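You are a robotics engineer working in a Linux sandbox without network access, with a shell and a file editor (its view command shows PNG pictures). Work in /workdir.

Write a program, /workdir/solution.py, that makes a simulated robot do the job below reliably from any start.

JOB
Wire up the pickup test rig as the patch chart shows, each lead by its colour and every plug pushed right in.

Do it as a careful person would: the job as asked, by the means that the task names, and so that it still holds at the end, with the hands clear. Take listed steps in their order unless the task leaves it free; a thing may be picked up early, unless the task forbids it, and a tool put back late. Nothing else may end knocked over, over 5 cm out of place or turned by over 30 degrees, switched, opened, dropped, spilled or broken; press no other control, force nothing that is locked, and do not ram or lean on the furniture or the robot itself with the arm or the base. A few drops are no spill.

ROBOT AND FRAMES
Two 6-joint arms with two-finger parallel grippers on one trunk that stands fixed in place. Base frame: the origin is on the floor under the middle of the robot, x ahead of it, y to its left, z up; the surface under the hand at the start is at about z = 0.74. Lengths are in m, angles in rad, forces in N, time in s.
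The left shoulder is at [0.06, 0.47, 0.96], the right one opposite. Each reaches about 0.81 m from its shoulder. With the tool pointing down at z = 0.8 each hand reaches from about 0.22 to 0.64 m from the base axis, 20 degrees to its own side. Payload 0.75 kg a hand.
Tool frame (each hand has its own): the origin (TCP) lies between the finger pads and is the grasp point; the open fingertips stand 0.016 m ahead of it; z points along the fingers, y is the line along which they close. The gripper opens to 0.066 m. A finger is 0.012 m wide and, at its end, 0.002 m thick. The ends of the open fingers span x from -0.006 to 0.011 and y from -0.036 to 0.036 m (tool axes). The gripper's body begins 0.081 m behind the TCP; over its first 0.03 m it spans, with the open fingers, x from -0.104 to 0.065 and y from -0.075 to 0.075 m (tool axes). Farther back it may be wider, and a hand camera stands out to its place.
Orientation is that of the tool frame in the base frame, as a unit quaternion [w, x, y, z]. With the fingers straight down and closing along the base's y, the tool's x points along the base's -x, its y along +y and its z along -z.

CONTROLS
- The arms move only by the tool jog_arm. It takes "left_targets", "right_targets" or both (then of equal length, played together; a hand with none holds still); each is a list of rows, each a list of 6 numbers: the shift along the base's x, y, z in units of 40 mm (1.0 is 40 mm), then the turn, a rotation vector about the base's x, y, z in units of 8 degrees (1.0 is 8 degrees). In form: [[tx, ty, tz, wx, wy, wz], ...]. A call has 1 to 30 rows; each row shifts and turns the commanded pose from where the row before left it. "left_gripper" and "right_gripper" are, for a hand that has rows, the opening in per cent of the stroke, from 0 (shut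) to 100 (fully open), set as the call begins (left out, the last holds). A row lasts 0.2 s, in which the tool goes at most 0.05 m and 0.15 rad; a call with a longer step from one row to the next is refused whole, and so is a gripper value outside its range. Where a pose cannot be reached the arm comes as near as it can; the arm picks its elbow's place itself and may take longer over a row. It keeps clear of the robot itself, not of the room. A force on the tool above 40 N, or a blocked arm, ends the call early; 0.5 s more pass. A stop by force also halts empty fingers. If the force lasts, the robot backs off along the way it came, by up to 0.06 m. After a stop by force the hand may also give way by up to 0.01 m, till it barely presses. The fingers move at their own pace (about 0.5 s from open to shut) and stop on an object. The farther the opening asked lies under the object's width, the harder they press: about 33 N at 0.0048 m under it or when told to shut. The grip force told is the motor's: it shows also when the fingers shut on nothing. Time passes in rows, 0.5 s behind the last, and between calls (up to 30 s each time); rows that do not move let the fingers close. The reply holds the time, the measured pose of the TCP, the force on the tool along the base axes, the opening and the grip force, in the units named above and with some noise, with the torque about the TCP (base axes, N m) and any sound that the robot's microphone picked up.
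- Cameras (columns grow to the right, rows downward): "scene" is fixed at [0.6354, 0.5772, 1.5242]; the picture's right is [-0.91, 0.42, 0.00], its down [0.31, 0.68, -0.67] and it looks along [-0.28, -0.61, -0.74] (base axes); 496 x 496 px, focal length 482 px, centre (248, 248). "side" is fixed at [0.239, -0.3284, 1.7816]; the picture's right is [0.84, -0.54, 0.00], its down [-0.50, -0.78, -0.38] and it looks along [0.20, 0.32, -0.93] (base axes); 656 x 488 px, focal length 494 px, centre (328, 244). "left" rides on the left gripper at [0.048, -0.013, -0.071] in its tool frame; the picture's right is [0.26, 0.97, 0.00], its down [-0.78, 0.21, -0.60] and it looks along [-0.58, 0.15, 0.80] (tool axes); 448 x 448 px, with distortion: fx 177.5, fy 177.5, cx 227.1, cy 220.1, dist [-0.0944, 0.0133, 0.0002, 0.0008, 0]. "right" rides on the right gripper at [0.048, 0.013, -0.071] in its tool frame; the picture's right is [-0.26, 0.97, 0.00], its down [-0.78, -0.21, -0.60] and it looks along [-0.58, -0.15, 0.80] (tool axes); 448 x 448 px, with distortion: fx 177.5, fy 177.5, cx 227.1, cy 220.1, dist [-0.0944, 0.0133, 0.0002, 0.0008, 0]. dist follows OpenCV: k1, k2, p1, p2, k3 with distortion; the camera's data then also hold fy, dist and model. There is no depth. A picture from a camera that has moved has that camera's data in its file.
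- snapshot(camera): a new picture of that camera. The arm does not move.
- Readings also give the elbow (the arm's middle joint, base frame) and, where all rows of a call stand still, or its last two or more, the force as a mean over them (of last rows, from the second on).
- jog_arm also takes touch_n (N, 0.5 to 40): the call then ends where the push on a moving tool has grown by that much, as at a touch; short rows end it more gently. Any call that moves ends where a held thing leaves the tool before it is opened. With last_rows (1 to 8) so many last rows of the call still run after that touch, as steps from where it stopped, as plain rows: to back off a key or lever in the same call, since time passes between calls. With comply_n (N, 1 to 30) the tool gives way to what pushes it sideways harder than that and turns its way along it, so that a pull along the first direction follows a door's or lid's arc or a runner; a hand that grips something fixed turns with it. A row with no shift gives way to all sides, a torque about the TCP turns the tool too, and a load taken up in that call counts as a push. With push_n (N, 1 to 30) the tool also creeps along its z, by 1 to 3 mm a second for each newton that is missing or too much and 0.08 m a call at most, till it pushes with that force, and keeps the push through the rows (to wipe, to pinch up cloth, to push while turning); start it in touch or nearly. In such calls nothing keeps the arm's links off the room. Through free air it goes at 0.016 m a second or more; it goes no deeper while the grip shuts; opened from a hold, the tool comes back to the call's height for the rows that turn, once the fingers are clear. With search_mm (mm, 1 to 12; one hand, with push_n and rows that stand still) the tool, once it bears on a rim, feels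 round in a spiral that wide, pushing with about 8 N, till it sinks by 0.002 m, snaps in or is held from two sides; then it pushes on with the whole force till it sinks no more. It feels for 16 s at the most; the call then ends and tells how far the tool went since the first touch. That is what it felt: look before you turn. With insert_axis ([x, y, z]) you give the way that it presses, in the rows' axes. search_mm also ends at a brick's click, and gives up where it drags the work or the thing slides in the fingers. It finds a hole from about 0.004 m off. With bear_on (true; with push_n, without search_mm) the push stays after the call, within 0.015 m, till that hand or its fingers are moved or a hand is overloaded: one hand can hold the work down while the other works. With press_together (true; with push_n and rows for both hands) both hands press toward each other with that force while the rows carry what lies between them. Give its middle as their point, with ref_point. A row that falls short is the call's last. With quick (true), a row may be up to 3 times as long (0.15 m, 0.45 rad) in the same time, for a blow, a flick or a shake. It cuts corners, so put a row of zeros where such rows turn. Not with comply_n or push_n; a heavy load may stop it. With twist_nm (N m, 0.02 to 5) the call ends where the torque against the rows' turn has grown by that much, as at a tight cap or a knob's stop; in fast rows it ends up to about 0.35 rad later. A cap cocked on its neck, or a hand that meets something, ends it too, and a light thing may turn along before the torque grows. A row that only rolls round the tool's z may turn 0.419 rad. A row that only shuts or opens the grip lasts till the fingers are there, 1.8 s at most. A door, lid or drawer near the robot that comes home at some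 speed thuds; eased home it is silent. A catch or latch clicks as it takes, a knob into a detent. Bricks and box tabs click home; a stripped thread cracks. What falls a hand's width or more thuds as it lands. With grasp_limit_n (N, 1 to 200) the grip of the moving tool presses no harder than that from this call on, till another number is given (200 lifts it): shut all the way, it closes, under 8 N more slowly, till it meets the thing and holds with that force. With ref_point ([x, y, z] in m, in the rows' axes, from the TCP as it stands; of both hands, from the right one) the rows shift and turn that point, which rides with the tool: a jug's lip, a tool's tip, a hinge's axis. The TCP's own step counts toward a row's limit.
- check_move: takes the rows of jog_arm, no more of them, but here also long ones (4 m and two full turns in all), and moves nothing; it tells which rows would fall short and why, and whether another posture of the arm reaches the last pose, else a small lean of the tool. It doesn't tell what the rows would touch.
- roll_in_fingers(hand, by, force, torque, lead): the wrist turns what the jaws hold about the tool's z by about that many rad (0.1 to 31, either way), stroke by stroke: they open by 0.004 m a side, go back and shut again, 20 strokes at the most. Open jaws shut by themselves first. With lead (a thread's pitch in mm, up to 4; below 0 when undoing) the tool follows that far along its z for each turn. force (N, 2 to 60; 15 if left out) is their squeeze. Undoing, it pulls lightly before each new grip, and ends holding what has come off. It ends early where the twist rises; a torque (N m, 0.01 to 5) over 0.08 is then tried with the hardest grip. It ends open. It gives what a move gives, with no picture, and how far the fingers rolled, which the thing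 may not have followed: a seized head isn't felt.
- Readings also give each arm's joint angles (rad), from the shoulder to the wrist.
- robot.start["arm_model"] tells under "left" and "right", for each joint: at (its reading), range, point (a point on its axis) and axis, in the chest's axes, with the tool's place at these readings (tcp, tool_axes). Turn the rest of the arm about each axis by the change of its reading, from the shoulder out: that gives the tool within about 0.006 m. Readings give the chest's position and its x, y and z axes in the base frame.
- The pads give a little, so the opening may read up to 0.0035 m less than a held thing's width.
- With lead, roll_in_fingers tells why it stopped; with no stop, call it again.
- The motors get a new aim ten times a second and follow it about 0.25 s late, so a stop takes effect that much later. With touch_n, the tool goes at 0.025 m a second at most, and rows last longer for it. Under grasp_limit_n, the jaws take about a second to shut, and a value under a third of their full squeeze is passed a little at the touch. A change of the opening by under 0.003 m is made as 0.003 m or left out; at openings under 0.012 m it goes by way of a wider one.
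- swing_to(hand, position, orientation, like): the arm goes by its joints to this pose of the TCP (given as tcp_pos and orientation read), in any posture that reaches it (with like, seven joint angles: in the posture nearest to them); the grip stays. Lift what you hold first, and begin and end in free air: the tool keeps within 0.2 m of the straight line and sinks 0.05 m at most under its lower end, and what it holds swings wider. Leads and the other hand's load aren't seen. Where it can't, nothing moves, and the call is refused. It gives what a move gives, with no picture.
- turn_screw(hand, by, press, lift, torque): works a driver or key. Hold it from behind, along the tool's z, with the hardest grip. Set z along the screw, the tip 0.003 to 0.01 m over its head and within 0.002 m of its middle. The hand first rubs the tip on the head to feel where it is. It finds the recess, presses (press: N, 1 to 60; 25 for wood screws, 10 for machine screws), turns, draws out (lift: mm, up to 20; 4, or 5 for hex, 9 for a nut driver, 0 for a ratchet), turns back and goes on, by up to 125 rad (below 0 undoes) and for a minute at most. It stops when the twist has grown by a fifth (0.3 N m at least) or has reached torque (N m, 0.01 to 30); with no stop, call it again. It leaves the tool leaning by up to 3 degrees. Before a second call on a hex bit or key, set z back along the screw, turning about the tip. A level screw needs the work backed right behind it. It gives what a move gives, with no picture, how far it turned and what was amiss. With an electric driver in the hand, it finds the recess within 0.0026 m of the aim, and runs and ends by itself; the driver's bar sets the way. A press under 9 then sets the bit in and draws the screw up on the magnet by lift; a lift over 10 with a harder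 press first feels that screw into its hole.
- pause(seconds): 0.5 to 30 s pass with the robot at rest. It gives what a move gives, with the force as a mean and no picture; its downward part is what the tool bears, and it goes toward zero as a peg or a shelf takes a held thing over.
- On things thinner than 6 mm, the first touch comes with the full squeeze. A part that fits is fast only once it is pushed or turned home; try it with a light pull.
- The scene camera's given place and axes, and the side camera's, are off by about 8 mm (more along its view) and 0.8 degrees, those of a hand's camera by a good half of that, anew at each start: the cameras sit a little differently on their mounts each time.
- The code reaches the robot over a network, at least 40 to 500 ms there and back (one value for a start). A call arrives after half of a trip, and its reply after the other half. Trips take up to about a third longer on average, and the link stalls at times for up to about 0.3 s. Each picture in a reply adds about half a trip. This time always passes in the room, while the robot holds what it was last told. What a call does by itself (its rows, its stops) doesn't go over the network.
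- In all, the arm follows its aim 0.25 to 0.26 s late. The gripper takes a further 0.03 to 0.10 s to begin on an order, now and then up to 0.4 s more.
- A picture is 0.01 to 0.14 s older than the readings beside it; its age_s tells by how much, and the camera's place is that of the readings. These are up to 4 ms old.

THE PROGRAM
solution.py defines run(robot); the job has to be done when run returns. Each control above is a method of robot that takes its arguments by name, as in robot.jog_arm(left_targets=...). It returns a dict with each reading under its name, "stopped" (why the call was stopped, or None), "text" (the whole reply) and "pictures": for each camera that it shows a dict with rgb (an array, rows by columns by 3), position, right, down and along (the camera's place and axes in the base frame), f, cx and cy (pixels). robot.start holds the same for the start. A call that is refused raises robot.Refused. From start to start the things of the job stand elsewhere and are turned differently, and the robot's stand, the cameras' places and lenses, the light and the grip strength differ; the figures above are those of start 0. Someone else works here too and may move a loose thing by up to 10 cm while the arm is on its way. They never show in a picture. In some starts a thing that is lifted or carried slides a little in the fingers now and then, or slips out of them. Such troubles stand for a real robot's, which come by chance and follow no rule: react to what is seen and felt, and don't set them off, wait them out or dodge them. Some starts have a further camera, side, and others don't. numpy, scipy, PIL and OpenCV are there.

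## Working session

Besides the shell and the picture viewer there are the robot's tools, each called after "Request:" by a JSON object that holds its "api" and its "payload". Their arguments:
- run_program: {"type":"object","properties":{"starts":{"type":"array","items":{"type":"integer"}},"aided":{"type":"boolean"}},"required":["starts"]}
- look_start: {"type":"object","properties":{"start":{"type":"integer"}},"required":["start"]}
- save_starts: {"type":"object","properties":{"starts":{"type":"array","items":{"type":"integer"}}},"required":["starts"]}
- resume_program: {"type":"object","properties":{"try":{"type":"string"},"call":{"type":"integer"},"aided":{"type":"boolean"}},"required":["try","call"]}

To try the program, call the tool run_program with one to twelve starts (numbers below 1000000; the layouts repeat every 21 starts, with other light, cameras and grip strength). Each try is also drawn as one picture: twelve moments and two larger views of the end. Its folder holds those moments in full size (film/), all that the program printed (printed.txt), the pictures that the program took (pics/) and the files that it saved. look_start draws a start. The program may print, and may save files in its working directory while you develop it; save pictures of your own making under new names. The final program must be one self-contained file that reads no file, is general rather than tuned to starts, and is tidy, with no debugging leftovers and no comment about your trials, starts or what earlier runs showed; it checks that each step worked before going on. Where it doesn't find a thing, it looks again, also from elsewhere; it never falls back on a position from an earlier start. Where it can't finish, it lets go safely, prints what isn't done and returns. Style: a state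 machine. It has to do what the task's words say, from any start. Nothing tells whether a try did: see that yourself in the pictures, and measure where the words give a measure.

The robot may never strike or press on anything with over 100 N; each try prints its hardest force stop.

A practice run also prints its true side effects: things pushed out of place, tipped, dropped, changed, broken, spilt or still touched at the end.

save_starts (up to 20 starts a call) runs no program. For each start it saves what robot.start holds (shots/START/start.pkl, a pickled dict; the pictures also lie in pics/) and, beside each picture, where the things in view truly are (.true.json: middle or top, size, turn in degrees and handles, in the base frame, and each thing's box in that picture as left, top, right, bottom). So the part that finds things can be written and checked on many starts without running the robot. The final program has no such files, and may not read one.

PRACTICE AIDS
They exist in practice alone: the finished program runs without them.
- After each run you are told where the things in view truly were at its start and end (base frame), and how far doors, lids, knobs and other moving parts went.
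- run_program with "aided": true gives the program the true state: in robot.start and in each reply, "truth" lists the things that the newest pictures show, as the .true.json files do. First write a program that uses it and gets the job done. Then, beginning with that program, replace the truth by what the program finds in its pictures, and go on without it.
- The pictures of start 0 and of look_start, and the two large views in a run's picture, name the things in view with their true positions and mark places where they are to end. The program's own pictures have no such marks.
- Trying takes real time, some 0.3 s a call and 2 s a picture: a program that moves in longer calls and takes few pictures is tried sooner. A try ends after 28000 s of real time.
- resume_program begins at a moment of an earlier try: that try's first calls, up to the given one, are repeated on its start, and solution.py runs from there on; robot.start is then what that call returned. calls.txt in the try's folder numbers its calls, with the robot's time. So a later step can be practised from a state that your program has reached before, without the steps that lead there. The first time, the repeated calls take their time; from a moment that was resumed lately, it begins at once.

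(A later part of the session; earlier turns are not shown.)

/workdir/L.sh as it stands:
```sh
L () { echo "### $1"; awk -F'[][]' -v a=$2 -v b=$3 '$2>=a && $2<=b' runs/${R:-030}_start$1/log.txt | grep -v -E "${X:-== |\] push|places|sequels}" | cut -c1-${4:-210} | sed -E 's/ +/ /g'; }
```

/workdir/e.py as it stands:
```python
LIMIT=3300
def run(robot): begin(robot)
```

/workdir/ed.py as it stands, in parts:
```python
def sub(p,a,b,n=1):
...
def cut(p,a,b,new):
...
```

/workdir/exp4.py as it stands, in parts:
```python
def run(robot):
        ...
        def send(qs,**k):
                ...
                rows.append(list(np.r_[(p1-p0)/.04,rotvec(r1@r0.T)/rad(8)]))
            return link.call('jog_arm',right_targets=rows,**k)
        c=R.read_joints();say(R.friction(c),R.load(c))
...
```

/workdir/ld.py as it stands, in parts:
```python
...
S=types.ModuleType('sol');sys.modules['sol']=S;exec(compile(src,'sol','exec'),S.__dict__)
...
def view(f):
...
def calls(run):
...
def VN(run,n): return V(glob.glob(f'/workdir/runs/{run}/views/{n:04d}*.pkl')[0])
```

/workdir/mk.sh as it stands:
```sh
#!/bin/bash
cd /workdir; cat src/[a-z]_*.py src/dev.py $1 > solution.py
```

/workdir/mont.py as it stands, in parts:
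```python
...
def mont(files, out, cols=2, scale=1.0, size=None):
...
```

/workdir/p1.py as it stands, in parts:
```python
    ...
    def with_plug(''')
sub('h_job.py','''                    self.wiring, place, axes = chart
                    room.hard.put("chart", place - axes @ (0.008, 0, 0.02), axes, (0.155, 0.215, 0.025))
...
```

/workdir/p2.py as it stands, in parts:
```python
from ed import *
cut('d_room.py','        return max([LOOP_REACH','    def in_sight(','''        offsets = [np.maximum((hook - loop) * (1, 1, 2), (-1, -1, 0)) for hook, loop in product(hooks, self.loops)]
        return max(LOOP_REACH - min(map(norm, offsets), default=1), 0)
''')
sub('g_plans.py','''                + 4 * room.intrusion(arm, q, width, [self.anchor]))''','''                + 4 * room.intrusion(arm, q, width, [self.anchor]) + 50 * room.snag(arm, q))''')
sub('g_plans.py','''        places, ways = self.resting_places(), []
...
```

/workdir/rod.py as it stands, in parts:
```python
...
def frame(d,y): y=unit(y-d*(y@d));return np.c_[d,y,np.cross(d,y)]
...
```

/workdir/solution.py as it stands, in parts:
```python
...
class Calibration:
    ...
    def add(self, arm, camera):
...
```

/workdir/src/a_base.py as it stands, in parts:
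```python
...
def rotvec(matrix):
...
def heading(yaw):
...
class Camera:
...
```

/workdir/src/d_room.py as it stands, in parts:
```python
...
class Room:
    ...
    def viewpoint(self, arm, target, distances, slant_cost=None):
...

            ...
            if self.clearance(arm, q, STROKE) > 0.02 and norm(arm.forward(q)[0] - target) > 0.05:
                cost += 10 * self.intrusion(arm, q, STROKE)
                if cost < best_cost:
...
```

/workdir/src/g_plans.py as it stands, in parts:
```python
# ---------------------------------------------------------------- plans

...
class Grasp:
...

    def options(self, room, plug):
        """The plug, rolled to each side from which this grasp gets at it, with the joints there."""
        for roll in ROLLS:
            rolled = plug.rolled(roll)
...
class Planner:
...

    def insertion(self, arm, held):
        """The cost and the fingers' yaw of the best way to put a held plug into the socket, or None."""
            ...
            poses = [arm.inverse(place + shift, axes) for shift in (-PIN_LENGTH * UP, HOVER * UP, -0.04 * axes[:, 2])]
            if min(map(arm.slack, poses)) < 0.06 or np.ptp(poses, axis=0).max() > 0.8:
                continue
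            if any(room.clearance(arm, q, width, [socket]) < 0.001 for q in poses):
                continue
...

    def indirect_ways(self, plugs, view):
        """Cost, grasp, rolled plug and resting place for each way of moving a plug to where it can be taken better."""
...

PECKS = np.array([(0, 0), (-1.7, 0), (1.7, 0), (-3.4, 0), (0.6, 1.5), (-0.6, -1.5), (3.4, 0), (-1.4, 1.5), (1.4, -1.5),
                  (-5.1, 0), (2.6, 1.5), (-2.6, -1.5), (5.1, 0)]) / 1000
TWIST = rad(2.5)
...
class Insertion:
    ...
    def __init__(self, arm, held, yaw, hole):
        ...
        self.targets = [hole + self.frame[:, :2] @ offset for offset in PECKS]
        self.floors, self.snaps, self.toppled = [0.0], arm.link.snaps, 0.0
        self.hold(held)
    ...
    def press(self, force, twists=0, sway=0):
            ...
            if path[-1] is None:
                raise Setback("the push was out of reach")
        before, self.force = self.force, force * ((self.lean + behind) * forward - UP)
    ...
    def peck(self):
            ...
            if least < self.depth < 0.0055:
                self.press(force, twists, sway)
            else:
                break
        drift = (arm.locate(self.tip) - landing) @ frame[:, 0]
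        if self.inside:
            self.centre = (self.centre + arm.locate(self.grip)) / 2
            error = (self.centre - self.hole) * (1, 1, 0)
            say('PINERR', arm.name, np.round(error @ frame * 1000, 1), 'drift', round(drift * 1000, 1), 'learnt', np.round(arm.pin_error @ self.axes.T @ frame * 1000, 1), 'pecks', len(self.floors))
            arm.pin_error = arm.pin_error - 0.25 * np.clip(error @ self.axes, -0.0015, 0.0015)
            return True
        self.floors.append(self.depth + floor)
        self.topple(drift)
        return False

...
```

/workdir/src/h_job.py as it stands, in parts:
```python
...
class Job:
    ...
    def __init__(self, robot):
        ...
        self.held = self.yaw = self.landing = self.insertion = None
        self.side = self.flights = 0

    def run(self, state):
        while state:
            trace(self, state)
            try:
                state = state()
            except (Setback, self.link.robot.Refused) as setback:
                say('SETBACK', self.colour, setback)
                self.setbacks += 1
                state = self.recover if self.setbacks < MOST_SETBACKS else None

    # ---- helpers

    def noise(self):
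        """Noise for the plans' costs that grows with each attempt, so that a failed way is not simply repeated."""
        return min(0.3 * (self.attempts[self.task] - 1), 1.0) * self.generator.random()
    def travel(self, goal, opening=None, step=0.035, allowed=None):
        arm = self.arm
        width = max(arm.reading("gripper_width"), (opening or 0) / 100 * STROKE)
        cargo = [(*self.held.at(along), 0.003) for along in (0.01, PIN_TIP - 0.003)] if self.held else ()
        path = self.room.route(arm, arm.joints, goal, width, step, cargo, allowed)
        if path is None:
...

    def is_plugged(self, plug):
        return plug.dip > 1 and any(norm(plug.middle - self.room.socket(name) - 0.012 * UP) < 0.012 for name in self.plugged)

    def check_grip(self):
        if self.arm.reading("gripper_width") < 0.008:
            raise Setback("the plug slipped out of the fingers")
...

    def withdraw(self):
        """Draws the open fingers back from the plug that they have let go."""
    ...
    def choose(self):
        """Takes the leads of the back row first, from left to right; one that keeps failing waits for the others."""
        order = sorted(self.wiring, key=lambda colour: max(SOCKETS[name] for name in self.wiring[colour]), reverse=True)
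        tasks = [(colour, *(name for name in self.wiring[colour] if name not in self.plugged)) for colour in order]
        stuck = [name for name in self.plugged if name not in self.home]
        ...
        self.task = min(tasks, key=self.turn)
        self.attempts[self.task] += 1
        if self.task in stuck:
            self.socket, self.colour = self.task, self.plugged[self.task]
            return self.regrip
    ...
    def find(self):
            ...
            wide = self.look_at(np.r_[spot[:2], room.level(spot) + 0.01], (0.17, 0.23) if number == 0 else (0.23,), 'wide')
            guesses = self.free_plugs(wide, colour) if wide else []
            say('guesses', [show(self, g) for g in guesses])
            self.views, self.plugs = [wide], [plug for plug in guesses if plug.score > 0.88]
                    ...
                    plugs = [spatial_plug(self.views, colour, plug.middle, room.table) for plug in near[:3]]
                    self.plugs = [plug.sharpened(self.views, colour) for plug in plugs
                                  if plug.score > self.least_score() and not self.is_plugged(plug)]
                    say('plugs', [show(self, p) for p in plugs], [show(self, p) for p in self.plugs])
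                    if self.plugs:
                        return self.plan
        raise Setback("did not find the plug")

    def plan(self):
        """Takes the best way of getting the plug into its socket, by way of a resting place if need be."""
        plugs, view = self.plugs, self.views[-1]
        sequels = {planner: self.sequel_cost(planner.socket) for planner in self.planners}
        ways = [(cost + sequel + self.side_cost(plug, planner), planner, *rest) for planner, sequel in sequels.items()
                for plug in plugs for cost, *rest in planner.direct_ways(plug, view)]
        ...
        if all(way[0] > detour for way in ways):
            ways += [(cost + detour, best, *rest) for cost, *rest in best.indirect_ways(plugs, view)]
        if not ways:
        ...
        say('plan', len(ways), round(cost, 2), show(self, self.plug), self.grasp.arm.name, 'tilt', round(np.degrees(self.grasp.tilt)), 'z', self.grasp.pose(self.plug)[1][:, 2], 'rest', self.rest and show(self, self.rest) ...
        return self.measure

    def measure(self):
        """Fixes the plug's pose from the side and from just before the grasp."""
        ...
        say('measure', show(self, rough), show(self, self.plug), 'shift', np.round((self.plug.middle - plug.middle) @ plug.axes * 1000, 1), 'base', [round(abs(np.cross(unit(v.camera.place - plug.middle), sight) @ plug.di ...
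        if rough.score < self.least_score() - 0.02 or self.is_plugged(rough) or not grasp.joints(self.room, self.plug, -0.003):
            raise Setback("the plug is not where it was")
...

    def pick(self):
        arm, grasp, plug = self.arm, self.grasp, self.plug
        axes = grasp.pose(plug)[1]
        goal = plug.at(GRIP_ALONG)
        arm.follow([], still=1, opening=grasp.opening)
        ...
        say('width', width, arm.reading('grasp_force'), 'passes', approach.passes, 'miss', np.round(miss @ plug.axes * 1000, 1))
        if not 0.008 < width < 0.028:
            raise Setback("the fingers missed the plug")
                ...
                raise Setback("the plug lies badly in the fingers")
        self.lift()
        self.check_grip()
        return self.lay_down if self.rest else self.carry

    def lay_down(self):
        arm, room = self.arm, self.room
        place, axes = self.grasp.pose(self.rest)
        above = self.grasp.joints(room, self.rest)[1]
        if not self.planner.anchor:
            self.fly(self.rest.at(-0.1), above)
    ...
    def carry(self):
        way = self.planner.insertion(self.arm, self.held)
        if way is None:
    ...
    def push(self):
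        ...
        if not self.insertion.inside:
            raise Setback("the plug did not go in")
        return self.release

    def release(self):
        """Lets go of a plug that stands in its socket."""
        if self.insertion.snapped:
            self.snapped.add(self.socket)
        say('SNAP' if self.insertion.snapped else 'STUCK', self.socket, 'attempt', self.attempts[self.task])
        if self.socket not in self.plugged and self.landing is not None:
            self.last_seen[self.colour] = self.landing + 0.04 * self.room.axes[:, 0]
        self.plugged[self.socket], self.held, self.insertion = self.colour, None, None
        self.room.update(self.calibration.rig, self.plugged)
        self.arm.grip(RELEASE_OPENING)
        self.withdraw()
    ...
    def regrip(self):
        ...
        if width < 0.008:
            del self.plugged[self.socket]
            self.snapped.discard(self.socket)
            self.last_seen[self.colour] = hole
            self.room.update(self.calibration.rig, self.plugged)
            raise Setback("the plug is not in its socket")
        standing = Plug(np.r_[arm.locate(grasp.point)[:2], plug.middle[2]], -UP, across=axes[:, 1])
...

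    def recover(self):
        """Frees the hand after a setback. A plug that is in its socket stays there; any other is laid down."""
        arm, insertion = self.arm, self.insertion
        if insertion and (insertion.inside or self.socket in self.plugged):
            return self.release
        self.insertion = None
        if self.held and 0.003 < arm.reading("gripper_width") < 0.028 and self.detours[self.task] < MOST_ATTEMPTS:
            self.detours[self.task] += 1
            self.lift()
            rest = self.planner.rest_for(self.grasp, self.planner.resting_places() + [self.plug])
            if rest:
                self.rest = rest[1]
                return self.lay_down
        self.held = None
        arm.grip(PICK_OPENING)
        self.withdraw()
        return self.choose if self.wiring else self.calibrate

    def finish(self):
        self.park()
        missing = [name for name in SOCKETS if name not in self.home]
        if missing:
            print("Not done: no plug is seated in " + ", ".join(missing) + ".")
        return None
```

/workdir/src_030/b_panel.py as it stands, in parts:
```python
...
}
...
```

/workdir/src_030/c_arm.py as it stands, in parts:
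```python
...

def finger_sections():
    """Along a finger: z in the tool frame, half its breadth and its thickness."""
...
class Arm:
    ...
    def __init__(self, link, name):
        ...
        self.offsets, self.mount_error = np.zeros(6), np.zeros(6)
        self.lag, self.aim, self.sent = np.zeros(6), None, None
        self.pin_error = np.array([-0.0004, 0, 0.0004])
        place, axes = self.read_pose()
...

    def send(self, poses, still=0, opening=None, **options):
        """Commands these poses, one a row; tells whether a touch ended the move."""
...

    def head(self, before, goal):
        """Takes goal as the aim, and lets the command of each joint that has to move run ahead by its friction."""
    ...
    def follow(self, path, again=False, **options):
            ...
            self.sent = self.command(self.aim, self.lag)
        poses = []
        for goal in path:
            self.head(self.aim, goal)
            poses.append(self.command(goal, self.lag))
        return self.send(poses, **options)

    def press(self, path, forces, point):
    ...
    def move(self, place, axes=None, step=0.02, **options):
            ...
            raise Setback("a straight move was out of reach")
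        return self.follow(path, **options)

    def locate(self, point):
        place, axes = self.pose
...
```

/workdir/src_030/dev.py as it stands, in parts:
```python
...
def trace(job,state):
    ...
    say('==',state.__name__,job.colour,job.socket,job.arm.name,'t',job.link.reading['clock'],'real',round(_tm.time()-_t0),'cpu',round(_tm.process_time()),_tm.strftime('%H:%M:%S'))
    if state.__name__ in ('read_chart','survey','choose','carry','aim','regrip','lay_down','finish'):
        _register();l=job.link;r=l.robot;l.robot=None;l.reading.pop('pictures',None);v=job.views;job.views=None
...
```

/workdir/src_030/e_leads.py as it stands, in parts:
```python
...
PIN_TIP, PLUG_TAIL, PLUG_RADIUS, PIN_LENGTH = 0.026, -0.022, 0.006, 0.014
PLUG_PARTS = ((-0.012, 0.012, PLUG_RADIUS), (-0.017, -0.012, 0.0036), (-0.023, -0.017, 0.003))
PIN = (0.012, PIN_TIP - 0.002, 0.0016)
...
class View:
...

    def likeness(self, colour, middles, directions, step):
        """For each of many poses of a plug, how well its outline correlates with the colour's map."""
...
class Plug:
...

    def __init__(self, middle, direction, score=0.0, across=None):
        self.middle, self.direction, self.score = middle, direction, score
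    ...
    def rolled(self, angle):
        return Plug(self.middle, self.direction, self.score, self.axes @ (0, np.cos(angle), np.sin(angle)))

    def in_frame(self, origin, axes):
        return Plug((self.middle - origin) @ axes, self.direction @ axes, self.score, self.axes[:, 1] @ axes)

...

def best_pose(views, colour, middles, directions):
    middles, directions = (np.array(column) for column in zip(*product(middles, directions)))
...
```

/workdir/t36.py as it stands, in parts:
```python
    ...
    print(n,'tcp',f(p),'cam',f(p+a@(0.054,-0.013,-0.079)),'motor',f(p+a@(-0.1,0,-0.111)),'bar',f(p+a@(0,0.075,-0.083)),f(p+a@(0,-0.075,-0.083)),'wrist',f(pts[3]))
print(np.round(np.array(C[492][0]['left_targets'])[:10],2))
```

View /tmp/m.png

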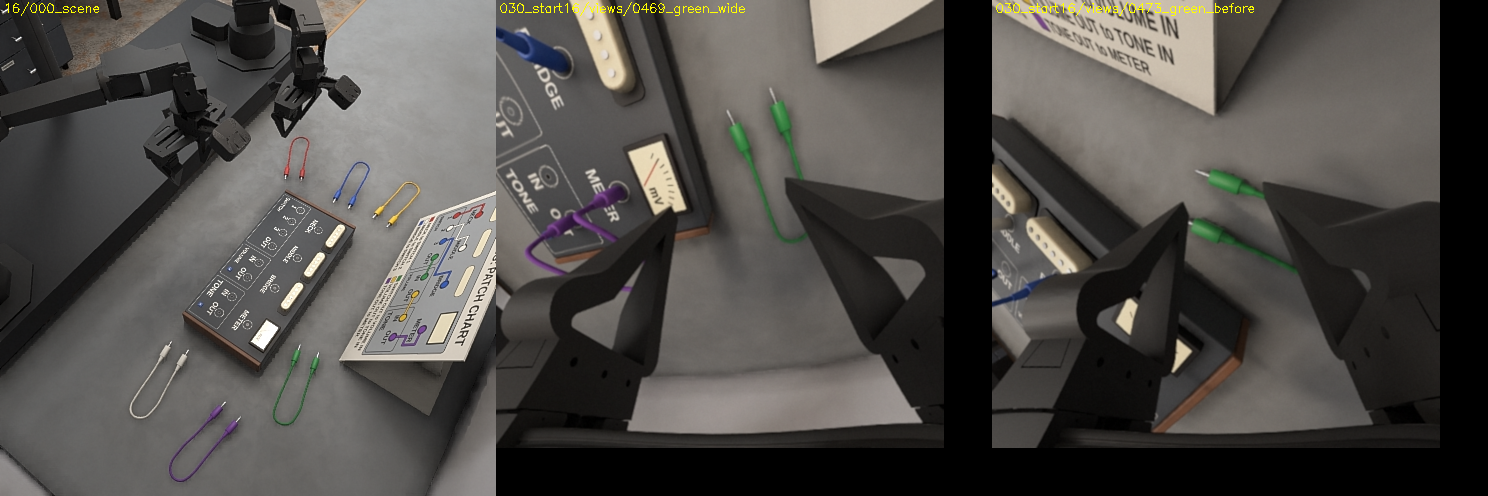

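```bash
cd /workdir && grep -h "sequels" runs/030_start*/log.txt | sed 's/.*skew//' | sort | uniq -c; grep "skew -\?0\.[3-9]" runs/030_start*/log.txt | cut -c1-32; python3 - <<'E'
import sys;sys.path.insert(0,'.')
from ld import *
for s,m in ((12,589),(14,461),(17,487)):
  for n,name,k,r in calls(f'runs/030_start{s}'):
    if n==m:
        i=r['text'].find('out of reach');print(s,len(k.get('left_targets') or k.get('right_targets')),r['text'][max(i-150,0):i+200].replace('\n',' '), r.get('left_joint angles') if 'left_targets' in k else r.get('right_joint angles'))
E
. L.sh; X=places L 12 580 592 120;  X=places L 14 455 463 120
```

```text
      4  -0.35
      2  -0.7
     12  0
    153  0.0
      2  0.35
      2  0.95
runs/030_start10/log.txt:[481] s
runs/030_start11/log.txt:[449] s
runs/030_start12/log.txt:[322] s
runs/030_start14/log.txt:[540] s
runs/030_start15/log.txt:[463] s
runs/030_start16/log.txt:[469] s
runs/030_start16/log.txt:[483] s
runs/030_start17/log.txt:[476] s
runs/030_start4/log.txt:[463] se
runs/030_start6/log.txt:[441] se
12 7 : 0.0249 right_grasp_force: 0.1 right_joint angles: [1.187, 0.819, 0.0, 1.435, -0.422, 1.443, -0.963] right_elbow: [0.1568, -0.229, 1.122] right hand out of reach, approached as far as the arm can: row 1 (row 1: the arm would meet the robot's body; short by 0.016 m and 0.087 rad) right joints allow a turn about the tool's z of: [4.014, 0.0] chest p [1.187, 0.819, 0.0, 1.435, -0.422, 1.443, -0.963]
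14 7 h: 0.0256 right_grasp_force: 0.0 right_joint angles: [0.515, 0.272, 0.0, 2.653, 2.08, 0.464, 0.307] right_elbow: [0.1799, -0.4017, 1.2332] right hand out of reach, approached as far as the arm can: row 1 (row 1: the arm would meet the robot's body; short by 0.004 m and 0.017 rad) right joints allow a turn about the tool's z of: [0.175, 0.0] chest p [0.515, 0.272, 0.0, 2.653, 2.08, 0.464, 0.307]
17 9 dth: 0.0108 left_grasp_force: 33.2 left_joint angles: [0.63, 0.833, 0.0, 0.234, -0.243, 1.663, -1.504] left_elbow: [0.2719, 0.3159, 1.1179] left hand out of reach, approached as far as the arm can: row 3 (row 3: the arm is stretched; short by 0.006 m and 0.052 rad) right_tcp_pos: [0.3034, -0.4261, 1.0385] right_orientation: [0.005, -0.001, 0.999, - [0.63, 0.833, 0.0, 0.234, -0.243, 1.663, -1.504]
### 12
[580] == choose yellow TONE IN left t 1185.5 real 1928 cpu 42 13:36:28
[580] == find yellow TONE IN left t 1185.5 real 1929 cpu 42 13:36:28
[583] guesses ['<[-174.9 -87.7 -36. ] yaw -58 dip 0.0 s 0.94>']
[585] plugs ['<[-175. -87.2 -34.5] yaw -58 dip 3.4 s 0.94>'] ['<[-175.1 -87.2 -34.6] yaw -58 dip 3.0 s 0.94>']
[585] == plan yellow TONE IN right t 1199.4 real 1940 cpu 43 13:36:39
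[585] sequels [('VOLUME OUT', np.float64(0.7), np.float64(0.9)), ('TONE IN', np.float64(0.4), np.float64(0.8))] TONE IN 
[585] plan 14 3.0 <[-175.1 -87.2 -34.6] yaw -58 dip 3.0 s 0.94> right tilt 42 z [ 0.1898 -0.6315 -0.7518] rest None
[585] == measure yellow TONE IN right t 1199.4 real 1941 cpu 43 13:36:40
[587] measure <[-175.4 -87.4 -34.8] yaw -58 dip 2.0 s 0.95> <[-175.5 -87.5 -35. ] yaw -58 dip 3.3 s 0.95> shift [0.1
[587] == pick yellow TONE IN right t 1203.0 real 1945 cpu 43 13:36:44
[589] SETBACK yellow a pose was out of reach
[589] == recover yellow TONE IN right t 1204.9 real 1947 cpu 43 13:36:46
[591] == choose yellow TONE IN right t 1208.1 real 1949 cpu 43 13:36:48
[591] == find yellow TONE IN right t 1208.1 real 1949 cpu 44 13:36:48
### 14
[455] guesses ['<[-198.1 -115.1 -36. ] yaw 80 dip -0.0 s 0.96>']
[457] plugs ['<[-198.1 -114.9 -35.3] yaw 81 dip 2.5 s 0.96>'] ['<[-198.2 -114.9 -34.8] yaw 81 dip 3.5 s 0.96>']
[457] == plan green SWITCH OUT right t 1056.5 real 1679 cpu 36 13:31:33
[457] sequels [('SWITCH OUT', np.float64(0.6), np.float64(0.3)), ('VOLUME IN', np.float64(0.1), np.float64(0.9))] SWITCH
[457] plan 22 2.48 <[-198.2 -114.9 -34.8] yaw 81 dip 3.5 s 0.96> right tilt 37 z [ 0.1505 0.5314 -0.8336] rest None
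[457] == measure green SWITCH OUT right t 1056.5 real 1680 cpu 36 13:31:33
[459] measure <[-198. -114.6 -35.4] yaw 81 dip 3.2 s 0.95> <[-198.1 -114.5 -34.9] yaw 81 dip 3.9 s 0.95> shift [ 0.4 
[459] == pick green SWITCH OUT right t 1063.1 real 1686 cpu 37 13:31:39
[461] SETBACK green a pose was out of reach
[461] == recover green SWITCH OUT right t 1065.7 real 1687 cpu 37 13:31:41
[463] == choose green SWITCH OUT right t 1069.2 real 1690 cpu 37 13:31:44
[463] == find green SWITCH OUT right t 1069.2 real 1690 cpu 37 13:31:44
```

```bash
cd /workdir && cat > p3.py <<'E'
from ed import *
# ---- arm
sub('c_arm.py','''def finger_sections():''','''class HardStop(Setback):
    """Something has held the hand back."""


def finger_sections():''')
sub('c_arm.py','''        self.lag, self.aim, self.sent = np.zeros(6), None, None
''','''        self.lag, self.aim, self.sent, self.trail = np.zeros(6), None, None, []
''')
cut('c_arm.py','    def send(self','    def head(','''    def send(self, poses, still=0, opening=None):
        """Commands these poses, one a row, and so many rows that stand still."""
        rows = []
        for place, axes in poses:
            shift, turn = place - self.sent[0], rotvec(axes @ self.sent[1].T)
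            parts = int(max(norm(shift) / 0.048, norm(turn) / 0.145)) + 1
            rows += [list(np.r_[shift / ROW_SHIFT, turn / ROW_TURN] / parts)] * parts
            self.sent = place, axes
        rows += [[0.0] * 6] * still
        grip = {} if opening is None else {f"{self.name}_gripper": opening}
        for first in range(0, len(rows), 30):
            reply = self.link.call("jog_arm", **{f"{self.name}_targets": rows[first:first + 30]}, **grip)
            if reply["stopped"] or "out of reach" in reply["text"]:
                self.lag, reason = np.zeros(6), str(reply["stopped"] or "a pose was out of reach")
                raise (HardStop if "force" in reason or "blocked" in reason else Setback)(reason)

''')
sub('c_arm.py','''        poses = []
        for goal in path:
            self.head(self.aim, goal)
            poses.append(self.command(goal, self.lag))
        return self.send(poses, **options)
''','''        poses, self.trail = [], [self.aim, *path]
        for goal in path:
            self.head(self.aim, goal)
            poses.append(self.command(goal, self.lag))
        self.send(poses, **options)

    def retrace(self):
        """Goes some way back along the last move."""
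        here, trail = self.pose[0], self.trail
        reached = np.argmin([norm(self.forward(q)[0] - here) for q in trail])
        self.follow(trail[reached::-1][:10], still=1)
''')
sub('c_arm.py','''        return self.follow(path, **options)

    def locate''','''        self.follow(path, **options)

    def locate''')
# ---- room
sub('d_room.py','cost += 10 * self.intrusion(arm, q, STROKE)','cost += 10 * self.intrusion(arm, q, STROKE) + 30 * self.snag(arm, q)')
# ---- leads
sub('e_leads.py','''    def likeness(self''','''    def cord_pieces(self, colour, plugs):
        """Straight pieces of a cord that lies on the table round its plugs, each posed like a plug for the fingers."""
        x, y, _ = plugs[0].middle
        points = plane_grid(x - 0.16, x + 0.16, y - 0.16, y + 0.16, self.room.table + CORD_RADIUS, 0.001)
        seen = self.camera.sample(points, self.colour_map(colour) * ~self.panel) * self.camera.sees(points)
        angles, turns = rad(np.arange(0, 180, 10)), []
        offsets = plane_grid(-0.012, 0.012, -0.012, 0.012, 0, 0.001)
        for angle in angles:
            along, across = abs(offsets @ heading(angle)), abs(offsets @ heading(angle + np.pi / 2))
            core, flanks = (along < 0.009) & (across < 0.0015), (along < 0.009) & (abs(across - 0.006) < 0.002)
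            turns.append(cv2.filter2D(seen.astype(np.float32), -1, core / core.sum() - 2 * flanks / flanks.sum()))
        scores, pieces = np.max(turns, 0), []
        for i, j in sorted(np.argwhere(scores > 0.4), key=lambda cell: -scores[tuple(cell)]):
            middle = points[i, j] + (PLUG_RADIUS - CORD_RADIUS) * UP
            if all(norm(middle - other.middle) > 0.02 for other in pieces + plugs):
                pieces.append(Plug(middle, heading(angles[np.argmax([turn[i, j] for turn in turns])]), scores[i, j]))
        return pieces

    def likeness(self''')
sub('e_leads.py','''PLUG_PARTS =''','''CORD_RADIUS = 0.002
PLUG_PARTS =''')
E
python3 p3.py; cat > t38.py <<'E'
from ld import *
from mont import mont
import time
ims=[]
for run,n,col in (('030_start16',469,'green'),('030_start10',481,'yellow'),('030_start17',39,'white'),('030_start17',37,'purple'),('030_start17',42,'blue'),('030_start3',46,'red')):
    try:v=VN(run,n)
    except: continue
    plugs=[p for p in (lying_plug(v,col,b) for b in v.blobs(col)[:4]) if p.score>0.7]
    if not plugs: continue
    t=time.time();P=v.cord_pieces(col,plugs);im=cv2.resize(v.camera.rgb[...,::-1],None,fx=1.2,fy=1.2);print(col,len(P),np.round([p.score for p in P],2),time.time()-t)
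    for p in P:
        a,b=((v.camera.project([p.at(s)-0.004*UP for s in(-0.006,0.006)])+0.5)*1.2).astype(int);cv2.line(im,tuple(a),tuple(b),(255,0,255),1)
    ims.append(im)
mont(ims,'/tmp/m.png',3)
E
python3 t38.py
```

```text
green 7 [0.95 0.95 0.92 0.89 0.83 0.8  0.71] 0.1157689094543457
yellow 10 [0.99 0.99 0.99 0.99 0.96 0.95 0.92 0.88 0.85 0.48] 0.11869955062866211
white 6 [0.85 0.8  0.8  0.79 0.72 0.61] 0.10930061340332031
purple 10 [0.93 0.92 0.9  0.88 0.87 0.84 0.83 0.82 0.78 0.75] 0.12440824508666992
blue 11 [0.96 0.95 0.95 0.94 0.93 0.93 0.93 0.92 0.89 0.89 0.89] 0.11895012855529785
red 11 [0.99 0.98 0.98 0.98 0.98 0.97 0.97 0.95 0.93 0.93 0.91] 0.11870694160461426
```

View /tmp/m.png

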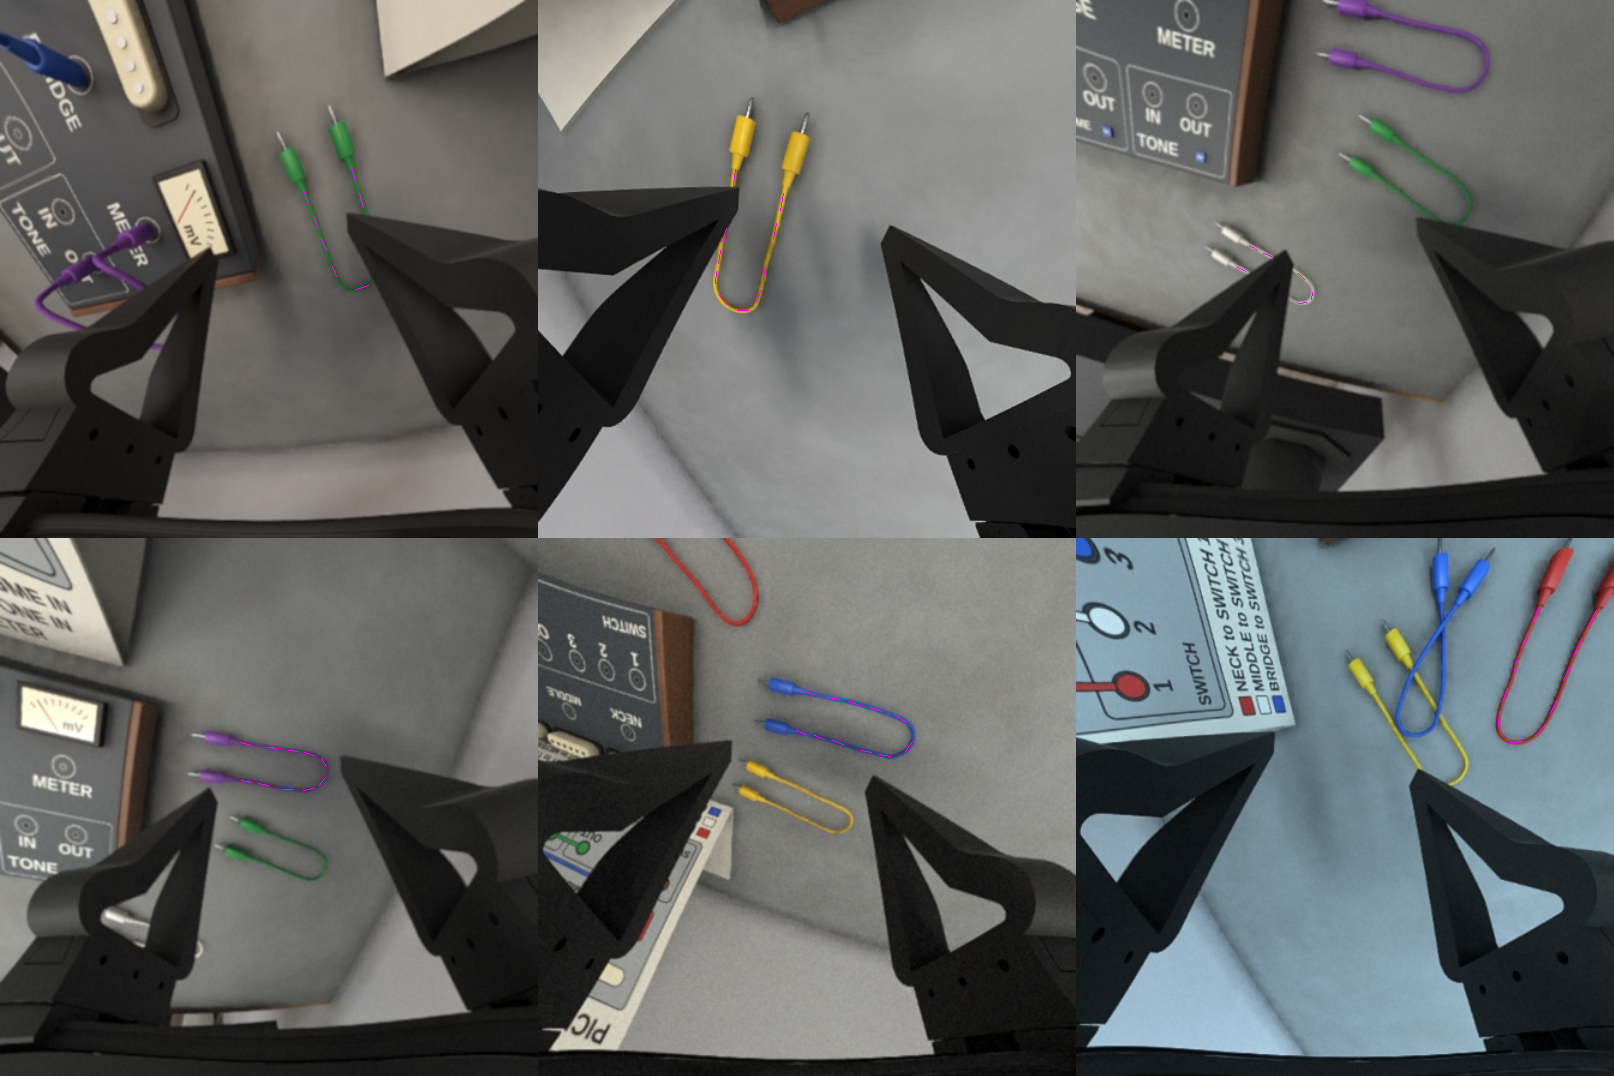

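```bash
cd /workdir && cat > p4.py <<'E'
from ed import *
sub('e_leads.py','pieces.append(Plug(middle, heading(','pieces.append(CordPiece(middle, heading(')
sub('e_leads.py','''    def __init__(self, middle, direction, score=0.0, across=None):''','''    least_width = 0.008

    def __init__(self, middle, direction, score=0.0, across=None):''')
sub('e_leads.py','return Plug(self.middle, self.direction, self.score, self.axes @ (0,','return type(self)(self.middle, self.direction, self.score, self.axes @ (0,')
sub('e_leads.py','return Plug((self.middle - origin) @ axes,','return type(self)((self.middle - origin) @ axes,')
sub('e_leads.py','''def best_pose(''','''class CordPiece(Plug):
    """A piece of cord by which to take a lead, posed like a plug that lay there."""

    least_width = 0.0


def best_pose(''')
sub('e_leads.py','"""Straight pieces of a cord that lies on the table round its plugs, each posed like a plug for the fingers."""','"""Straight pieces of a cord that lies on the table round its plugs."""')
cut('g_plans.py','    def indirect_ways(','# ------','''    def indirect_ways(self, plugs, view, colour):
        """Cost, grasp, rolled plug or piece of cord, and resting place for each way of moving a lead to a better place."""
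        places, ways = self.resting_places(), []
        pieces = [] if self.anchor else view.cord_pieces(colour, plugs)
        for arm, tilt, flipped, skew in product(self.arms, rad(np.arange(-45, 46, 15)), (False, True), (0, -0.35, 0.35, -0.7, 0.7)):
            grasp = Grasp(arm, tilt, flipped, skew=skew)
            options = [(0, *option) for plug in plugs for option in grasp.options(self.room, plug)]
            options += [(1.5, *option) for piece in pieces if not skew for option in grasp.options(self.room, piece, [0])]
            rest = options and self.rest_for(grasp.squared(), places)
            for cost, rolled, q in options if rest else ():
                cost += self.grasp_cost(grasp, rolled, q, view) + 0.08 * rest[0] + 0.3 * abs(tilt) + 1.3 * abs(skew)
                ways.append((cost, grasp, rolled, rest[1]))
        return ways


''')
sub('g_plans.py','''    def options(self, room, plug):''','''    def options(self, room, plug, rolls=ROLLS):''')
sub('g_plans.py','        for roll in ROLLS:','        for roll in rolls:')
sub('g_plans.py','''    def insertion(self, arm, held):''','''    def insertion(self, arm, held, margin=0.001):''')
sub('g_plans.py','''            if min(map(arm.slack, poses)) < 0.06 or''','''            if min(map(arm.slack, poses)) < 0.05 + 10 * margin or''')
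sub('g_plans.py','''[socket]) < 0.001 for q in poses''','''[socket]) < margin for q in poses''')
sub('g_plans.py','''np.array([(0, 0), (-1.7, 0), (1.7, 0), (-3.4, 0), (0.6, 1.5), (-0.6, -1.5), (3.4, 0), (-1.4, 1.5), (1.4, -1.5),
                  (-5.1, 0), (2.6, 1.5), (-2.6, -1.5), (5.1, 0)]) / 1000''','''np.array([(0, 0), (-1.7, 0), (1.7, 0), (-3.4, 0), (3.4, 0), (0.6, 1.5), (-0.6, -1.5), (5.1, 0), (-5.1, 0),
                  (-1.4, 1.5), (1.4, -1.5), (2.6, 1.5), (-2.6, -1.5)]) / 1000''')
sub('g_plans.py','''        self.floors, self.snaps, self.toppled = [0.0], arm.link.snaps, 0.0''','''        self.floors, self.snaps, self.toppled, self.tested = [0.0], arm.link.snaps, 0.0, False''')
sub('g_plans.py','''            self.press(force, twists, sway)
        self.ease()
''','''            self.press(force, twists, sway)
        self.ease()

    def play(self):
        """How far the hand goes when it is rocked sideways: hardly at all while the pin is in the socket."""
        arm, side, ends = self.arm, self.frame[:, 1], []
        place, axes = arm.pose
        self.tested = True
        for shift in (0.006, -0.006, 0):
            arm.move(place + shift * side + 0.001 * UP, axes, 0.004, still=1)
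            ends.append(arm.pose[0] @ side)
        return ends[0] - ends[1]
''')
J='h_job.py'
sub(J,'''        self.side = self.flights = 0
''','''        self.side = self.flights = self.mishaps = 0
        self.letdowns, self.setback = [], None
''')
cut(J,'    def run(self, state):','    # ---- helpers','''    def run(self, state):
        while state:
            trace(self, state)
            try:
                state = state()
            except (Setback, self.link.robot.Refused) as setback:
                say('SETBACK', self.colour, setback)
                self.setback, self.setbacks, self.mishaps = setback, self.setbacks + 1, self.mishaps + 1
                state = self.recover if self.setbacks < MOST_SETBACKS + 5 else None
        missing = [name for name in SOCKETS if name not in self.home]
        if missing:
            print("Not done: no plug is seated in " + ", ".join(missing) + ".")

''')
sub(J,'''        arm = self.arm
        width = max(''','''        arm = self.arm
        if goal is None:
            raise Setback("the hand's goal is out of reach")
        width = max(''')
sub(J,'''if self.arm.reading("gripper_width") < 0.008:''','''if self.arm.reading("gripper_width") < self.held.least_width:''')
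sub(J,'''    def withdraw(self):''','''    def sidestep(self):
        """Moves the hand level, out from under the loops of the plugged leads."""
        arm, room, width = self.arm, self.room, self.arm.reading("gripper_width")
        here = arm.joints
        if room.snag(arm, here) > 0.005 and not (self.held and self.planner.anchor):
            paths = [arm.line(here, arm.pose[0] + length * heading(k * np.pi / 6)) for length in (0.03, 0.06) for k in range(12)]
            least = min(room.clearance(arm, here, width), 0.005)
            paths = [path for path in paths if path and all(room.clearance(arm, q, width) >= least for q in path)]
            say('SIDESTEP', room.snag(arm, here), min([room.snag(arm, p[-1]) for p in paths], default=None))
            arm.follow(min(paths + [[here]], key=lambda path: room.snag(arm, path[-1]) + 0.001 * len(path)))

    def close_on(self, goal):
        """Brings the grasp's point to goal and shuts the fingers; returns their opening."""
        arm, grasp, plug = self.arm, self.grasp, self.plug
        axes = grasp.pose(plug)[1]
        arm.follow([], still=1, opening=grasp.opening)
        approach = Approach(arm, axes, grasp.point, -0.018 * axes[:, 2])
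        approach.line_up(goal, 0.35, lambda miss: (abs(miss @ plug.axes) < (0.002, 0.002, 0.001)).all())
        miss = approach.glide(goal, (0.23, 0.11, 0))
        width = arm.grip(0)
        say('width', width, arm.reading('grasp_force'), 'passes', approach.passes, 'miss', np.round(miss @ plug.axes * 1000, 1))
        return width

    def withdraw(self):''')
cut(J,'    def pick(self):','        if not 0.008 < width','''    def pick(self):
        arm, grasp, plug = self.arm, self.grasp, self.plug
        width = self.close_on(plug.at(GRIP_ALONG))
''')
sub(J,'''        self.lift()
        self.check_grip()
        return self.lay_down if self.rest else self.carry

    def lay_down(self):
        arm, room = self.arm, self.room
        place, axes = self.grasp.pose(self.rest)
        above = self.grasp.joints(room, self.rest)[1]
''','''        return self.take_up

    def pinch(self):
        """Takes a lead by its cord."""
        self.use(self.grasp.arm)
        self.travel(self.grasp.joints(self.room, self.plug)[1], opening=PICK_OPENING)
        self.close_on(self.plug.at(GRIP_ALONG) - 0.002 * UP)
        self.held = self.plug.in_frame(*self.arm.pose)
        return self.take_up

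    def take_up(self):
        self.lift()
        self.sidestep()
        self.check_grip()
        self.letdowns = []
        return self.lay_down if self.rest else self.carry

    def lay_down(self):
        arm, room = self.arm, self.room
        place, axes = self.grasp.pose(self.rest)
        poses = self.grasp.joints(room, self.rest)
        if not poses:
            raise Setback("the resting place is out of reach")
        above = poses[1]
''')
sub(J,'''        """Takes the leads of the back row first, from left to right; one that keeps failing waits for the others."""
        order = sorted(self.wiring, key=lambda colour: max(SOCKETS[name] for name in self.wiring[colour]), reverse=True)
''','''        """Works from the back left to the front right, so that no plug bars the way; a lead that keeps failing waits."""
        order = sorted(self.wiring, key=lambda colour: -sum(np.dot(SOCKETS[name], (3, 1)) for name in self.wiring[colour]))
''')
sub(J,'''        self.attempts[self.task] += 1
''','''        self.attempts[self.task] += 1
        self.mishaps = 0
''')
sub(J,'''            guesses = self.free_plugs(wide, colour) if wide else []
''','''            guesses = [plug for plug in self.free_plugs(wide, colour) if not self.is_hopeless(plug)] if wide else []
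''')
sub(J,'''                    self.plugs = [plug.sharpened(self.views, colour) for plug in plugs
                                  if plug.score > self.least_score() and not self.is_plugged(plug)]
''','''                    plugs = [plug for plug in plugs if plug.score > self.least_score() and not self.is_hopeless(plug)]
                    for name in filter(None, map(self.socket_of, plugs)):
                        if name in self.wiring[colour] and name not in self.plugged:
                            self.set_plugged(name, colour)
                            return self.choose
                    self.plugs = [plug.sharpened(self.views, colour) for plug in plugs if self.socket_of(plug) not in self.plugged]
''')
sub(J,'''        raise Setback("did not find the plug")''','''        self.letdowns = []
        raise Setback("did not find the plug")''')
cut(J,'    def is_plugged(','    def check_grip','''    def socket_of(self, plug):
        """The socket that a plug stands in, if any."""
        return next((name for name in SOCKETS if plug.dip > 1 and norm(plug.middle - self.room.socket(name) - 0.014 * UP) < 0.01), None)

    def set_plugged(self, socket, colour):
        """Notes which lead is in a socket; None for none."""
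        self.plugged[socket] = colour
        if colour is None:
            del self.plugged[socket]
            self.snapped.discard(socket)
        self.room.update(self.calibration.rig, self.plugged)

    def is_hopeless(self, plug):
        """Whether what looks like a plug has twice been gone for in vain at this place."""
        return sum(norm(plug.middle - place) < 0.015 for place in self.letdowns) >= 2

''')
sub(J,'self.is_plugged(rough)','self.socket_of(rough) in self.plugged')
sub(J,'''        plugs, view = self.plugs, self.views[-1]
''','''        plugs, view = self.plugs, self.views[-1]
        self.letdowns += [plug.middle for plug in plugs]
''')
sub(J,'best.indirect_ways(plugs, view)','best.indirect_ways(plugs, view, self.colour)')
sub(J,'''        return self.measure

''','''        return self.pinch if isinstance(self.plug, CordPiece) else self.measure

''')
sub(J,'way = self.planner.insertion(self.arm, self.held)','way = self.planner.insertion(self.arm, self.held) or self.planner.insertion(self.arm, self.held, -0.002)')
sub(J,'''            raise Setback("the plug did not go in")
        return self.release
''','''            raise Setback("the plug did not go in")
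        return self.rock

    def rock(self):
        """Without a snap, makes sure that the pin is in the socket and that the plug has not toppled beside it."""
        if not self.insertion.snapped and self.socket not in self.plugged:
            play = self.insertion.play()
            say('PLAY', round(play * 1000, 1), round(self.insertion.depth * 1000, 1))
            if play > 0.007:
                self.insertion = None
                raise Setback("the plug has toppled")
        return self.release
''')
sub(J,'''        self.plugged[self.socket], self.held, self.insertion = self.colour, None, None
        self.room.update(self.calibration.rig, self.plugged)
''','''        self.held = self.insertion = None
        self.set_plugged(self.socket, self.colour)
''')
sub(J,'''            del self.plugged[self.socket]
            self.snapped.discard(self.socket)
            self.last_seen[self.colour] = hole
            self.room.update(self.calibration.rig, self.plugged)
''','''            self.set_plugged(self.socket, None)
            self.last_seen[self.colour] = hole
''')
cut(J,'    def recover(self):',None,'''    def recover(self):
        """Frees the hand after a setback. A plug that is in its socket stays there; any other is laid down."""
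        arm, insertion = self.arm, self.insertion
        if insertion and (insertion.inside or self.socket in self.plugged):
            return self.release if insertion.tested else self.rock
        self.insertion = None
        if isinstance(self.setback, HardStop) and not insertion and self.mishaps < 5:
            arm.retrace()
            self.sidestep()
        if self.held and self.held.least_width / 2 < arm.reading("gripper_width") < 0.028 and self.mishaps < 4:
            self.lift()
            rest = self.planner.rest_for(self.grasp, self.planner.resting_places() + [self.plug])
            if rest:
                self.rest = rest[1]
                return self.lay_down
        self.held = None
        arm.grip(PICK_OPENING)
        self.withdraw()
        if self.setbacks >= MOST_SETBACKS:
            return self.finish
        return self.choose if self.wiring else self.calibrate

    def finish(self):
        self.park()
        return None
''')
sub('dev.py',"'lay_down','finish')","'lay_down','finish','take_up')")
E
python3 p4.py && cat > t39.py <<'E'
from ld import *
import json,time
S.say=lambda *a:None
def T(run,ck,n,colour,sock,plugged):
    l,job,st=pickle.load(open(f'runs/{run}/ck/{ck}.pkl','rb'))
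    room=job.room;room.update(job.calibration.rig,{k:v for k,v in job.plugged.items() if v in plugged})
    v=VN(run,n);plugs=job.free_plugs(v,colour)
    t0=time.time();P=Planner(room,job.arms,sock,None,lambda:0);W=P.indirect_ways(plugs,v,colour)
    print(run,[np.round(room.to_panel(p.middle)*1000) for p in plugs],np.degrees(plugs[0].yaw),len(W),round(time.time()-t0,1))
    for c,g,p,r in sorted(W,key=lambda w:w[0])[:4]:
        q=g.joints(room,p)[0]
        print('  ',round(c,2),type(p).__name__,g.arm.name,round(np.degrees(g.tilt)),g.flipped,g.skew,np.round(room.to_panel(p.middle)*1000),'roll',round(np.degrees(np.arcsin(p.axes[2,1]))),'snag',round(room.snag(g.arm,q)*1000),'slack',round(g.arm.slack(q),2),'clear',round(room.clearance(g.arm,q,0.025,['table'])*1000))
T('030_start10',478,481,'yellow','TONE IN',['red','white','blue','green','purple'])
T('030_start16',467,469,'green','SWITCH OUT',['red','white','blue'])
E
python3 t39.py
```

```text
030_start10 [array([104., 279., -36.]), array([137., 256., -36.])] -122.31963767736671 10 1.2
   2.49 CordPiece left -30 False 0 [189. 386. -36.] roll 0 snag 0 slack 0.15 clear 124
   2.83 Plug left -15 True 0.7 [104. 279. -36.] roll 0 snag 22 slack 0.11 clear 25
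   2.89 Plug left -15 False 0.7 [104. 279. -36.] roll 0 snag 23 slack 0.11 clear 25
   3.06 Plug left 30 False -0.7 [104. 279. -36.] roll 0 snag 0 slack 0.11 clear 74
030_start16 [array([ 139., -127.,  -36.]), array([ 178., -118.,  -36.])] 101.49168521254853 2 1.5
   2.8 CordPiece right 30 True 0 [ 182. -251.  -36.] roll 0 snag 0 slack 0.33 clear 20
   2.85 CordPiece right 15 True 0 [ 182. -251.  -36.] roll 0 snag 0 slack 0.17 clear 41
```

```bash
cd /workdir && cat > undef.py <<'E'
import ast,builtins,sys
src=open(sys.argv[1]).read();t=ast.parse(src)
defined=set(dir(builtins))
for n in ast.walk(t):
    if isinstance(n,(ast.FunctionDef,ast.ClassDef)): defined.add(n.name)
    elif isinstance(n,ast.Name) and isinstance(n.ctx,ast.Store): defined.add(n.id)
    elif isinstance(n,ast.arg): defined.add(n.arg)
    elif isinstance(n,ast.alias): defined.add((n.asname or n.name).split('.')[0])
    elif isinstance(n,ast.ExceptHandler) and n.name: defined.add(n.name)
print('undefined',{n.id for n in ast.walk(t) if isinstance(n,ast.Name) and n.id not in defined})
attrs={n.name for n in ast.walk(t) if isinstance(n,ast.FunctionDef)}|{n.attr for n in ast.walk(t) if isinstance(n,ast.Attribute) and isinstance(n.ctx,ast.Store)}|defined
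print('self attrs',{n.attr for n in ast.walk(t) if isinstance(n,ast.Attribute) and isinstance(n.value,ast.Name) and n.value.id in('self','arm','room','grasp','plug','view','insertion','planner') and n.attr not in attrs})
used={n.attr for n in ast.walk(t) if isinstance(n,ast.Attribute) and isinstance(n.ctx,ast.Load)}|{n.id for n in ast.walk(t) if isinstance(n,ast.Name) and isinstance(n.ctx,ast.Load)}
print('unused',[n.name for n in ast.walk(t) if isinstance(n,ast.FunctionDef) and n.name not in used and not n.name.startswith('__')],{n.id for b in t.body if isinstance(b,ast.Assign) for n in ast.walk(b) if isinstance(n,ast.Name) and isinstance(n.ctx,ast.Store) and n.id not in used},{n.attr for n in ast.walk(t) if isinstance(n,ast.Attribute) and isinstance(n.ctx,ast.Store) and n.attr not in used})
E
printf 'LIMIT=3900\ndef run(robot): begin(robot)\n' > e.py; ./mk.sh e.py; python3 undef.py solution.py; rm -rf src_031; cp -r src src_031
```

```text
undefined set()
self attrs set()
unused ['checkpoint', 'truth'] {'DIAGNOSE'} set()
```

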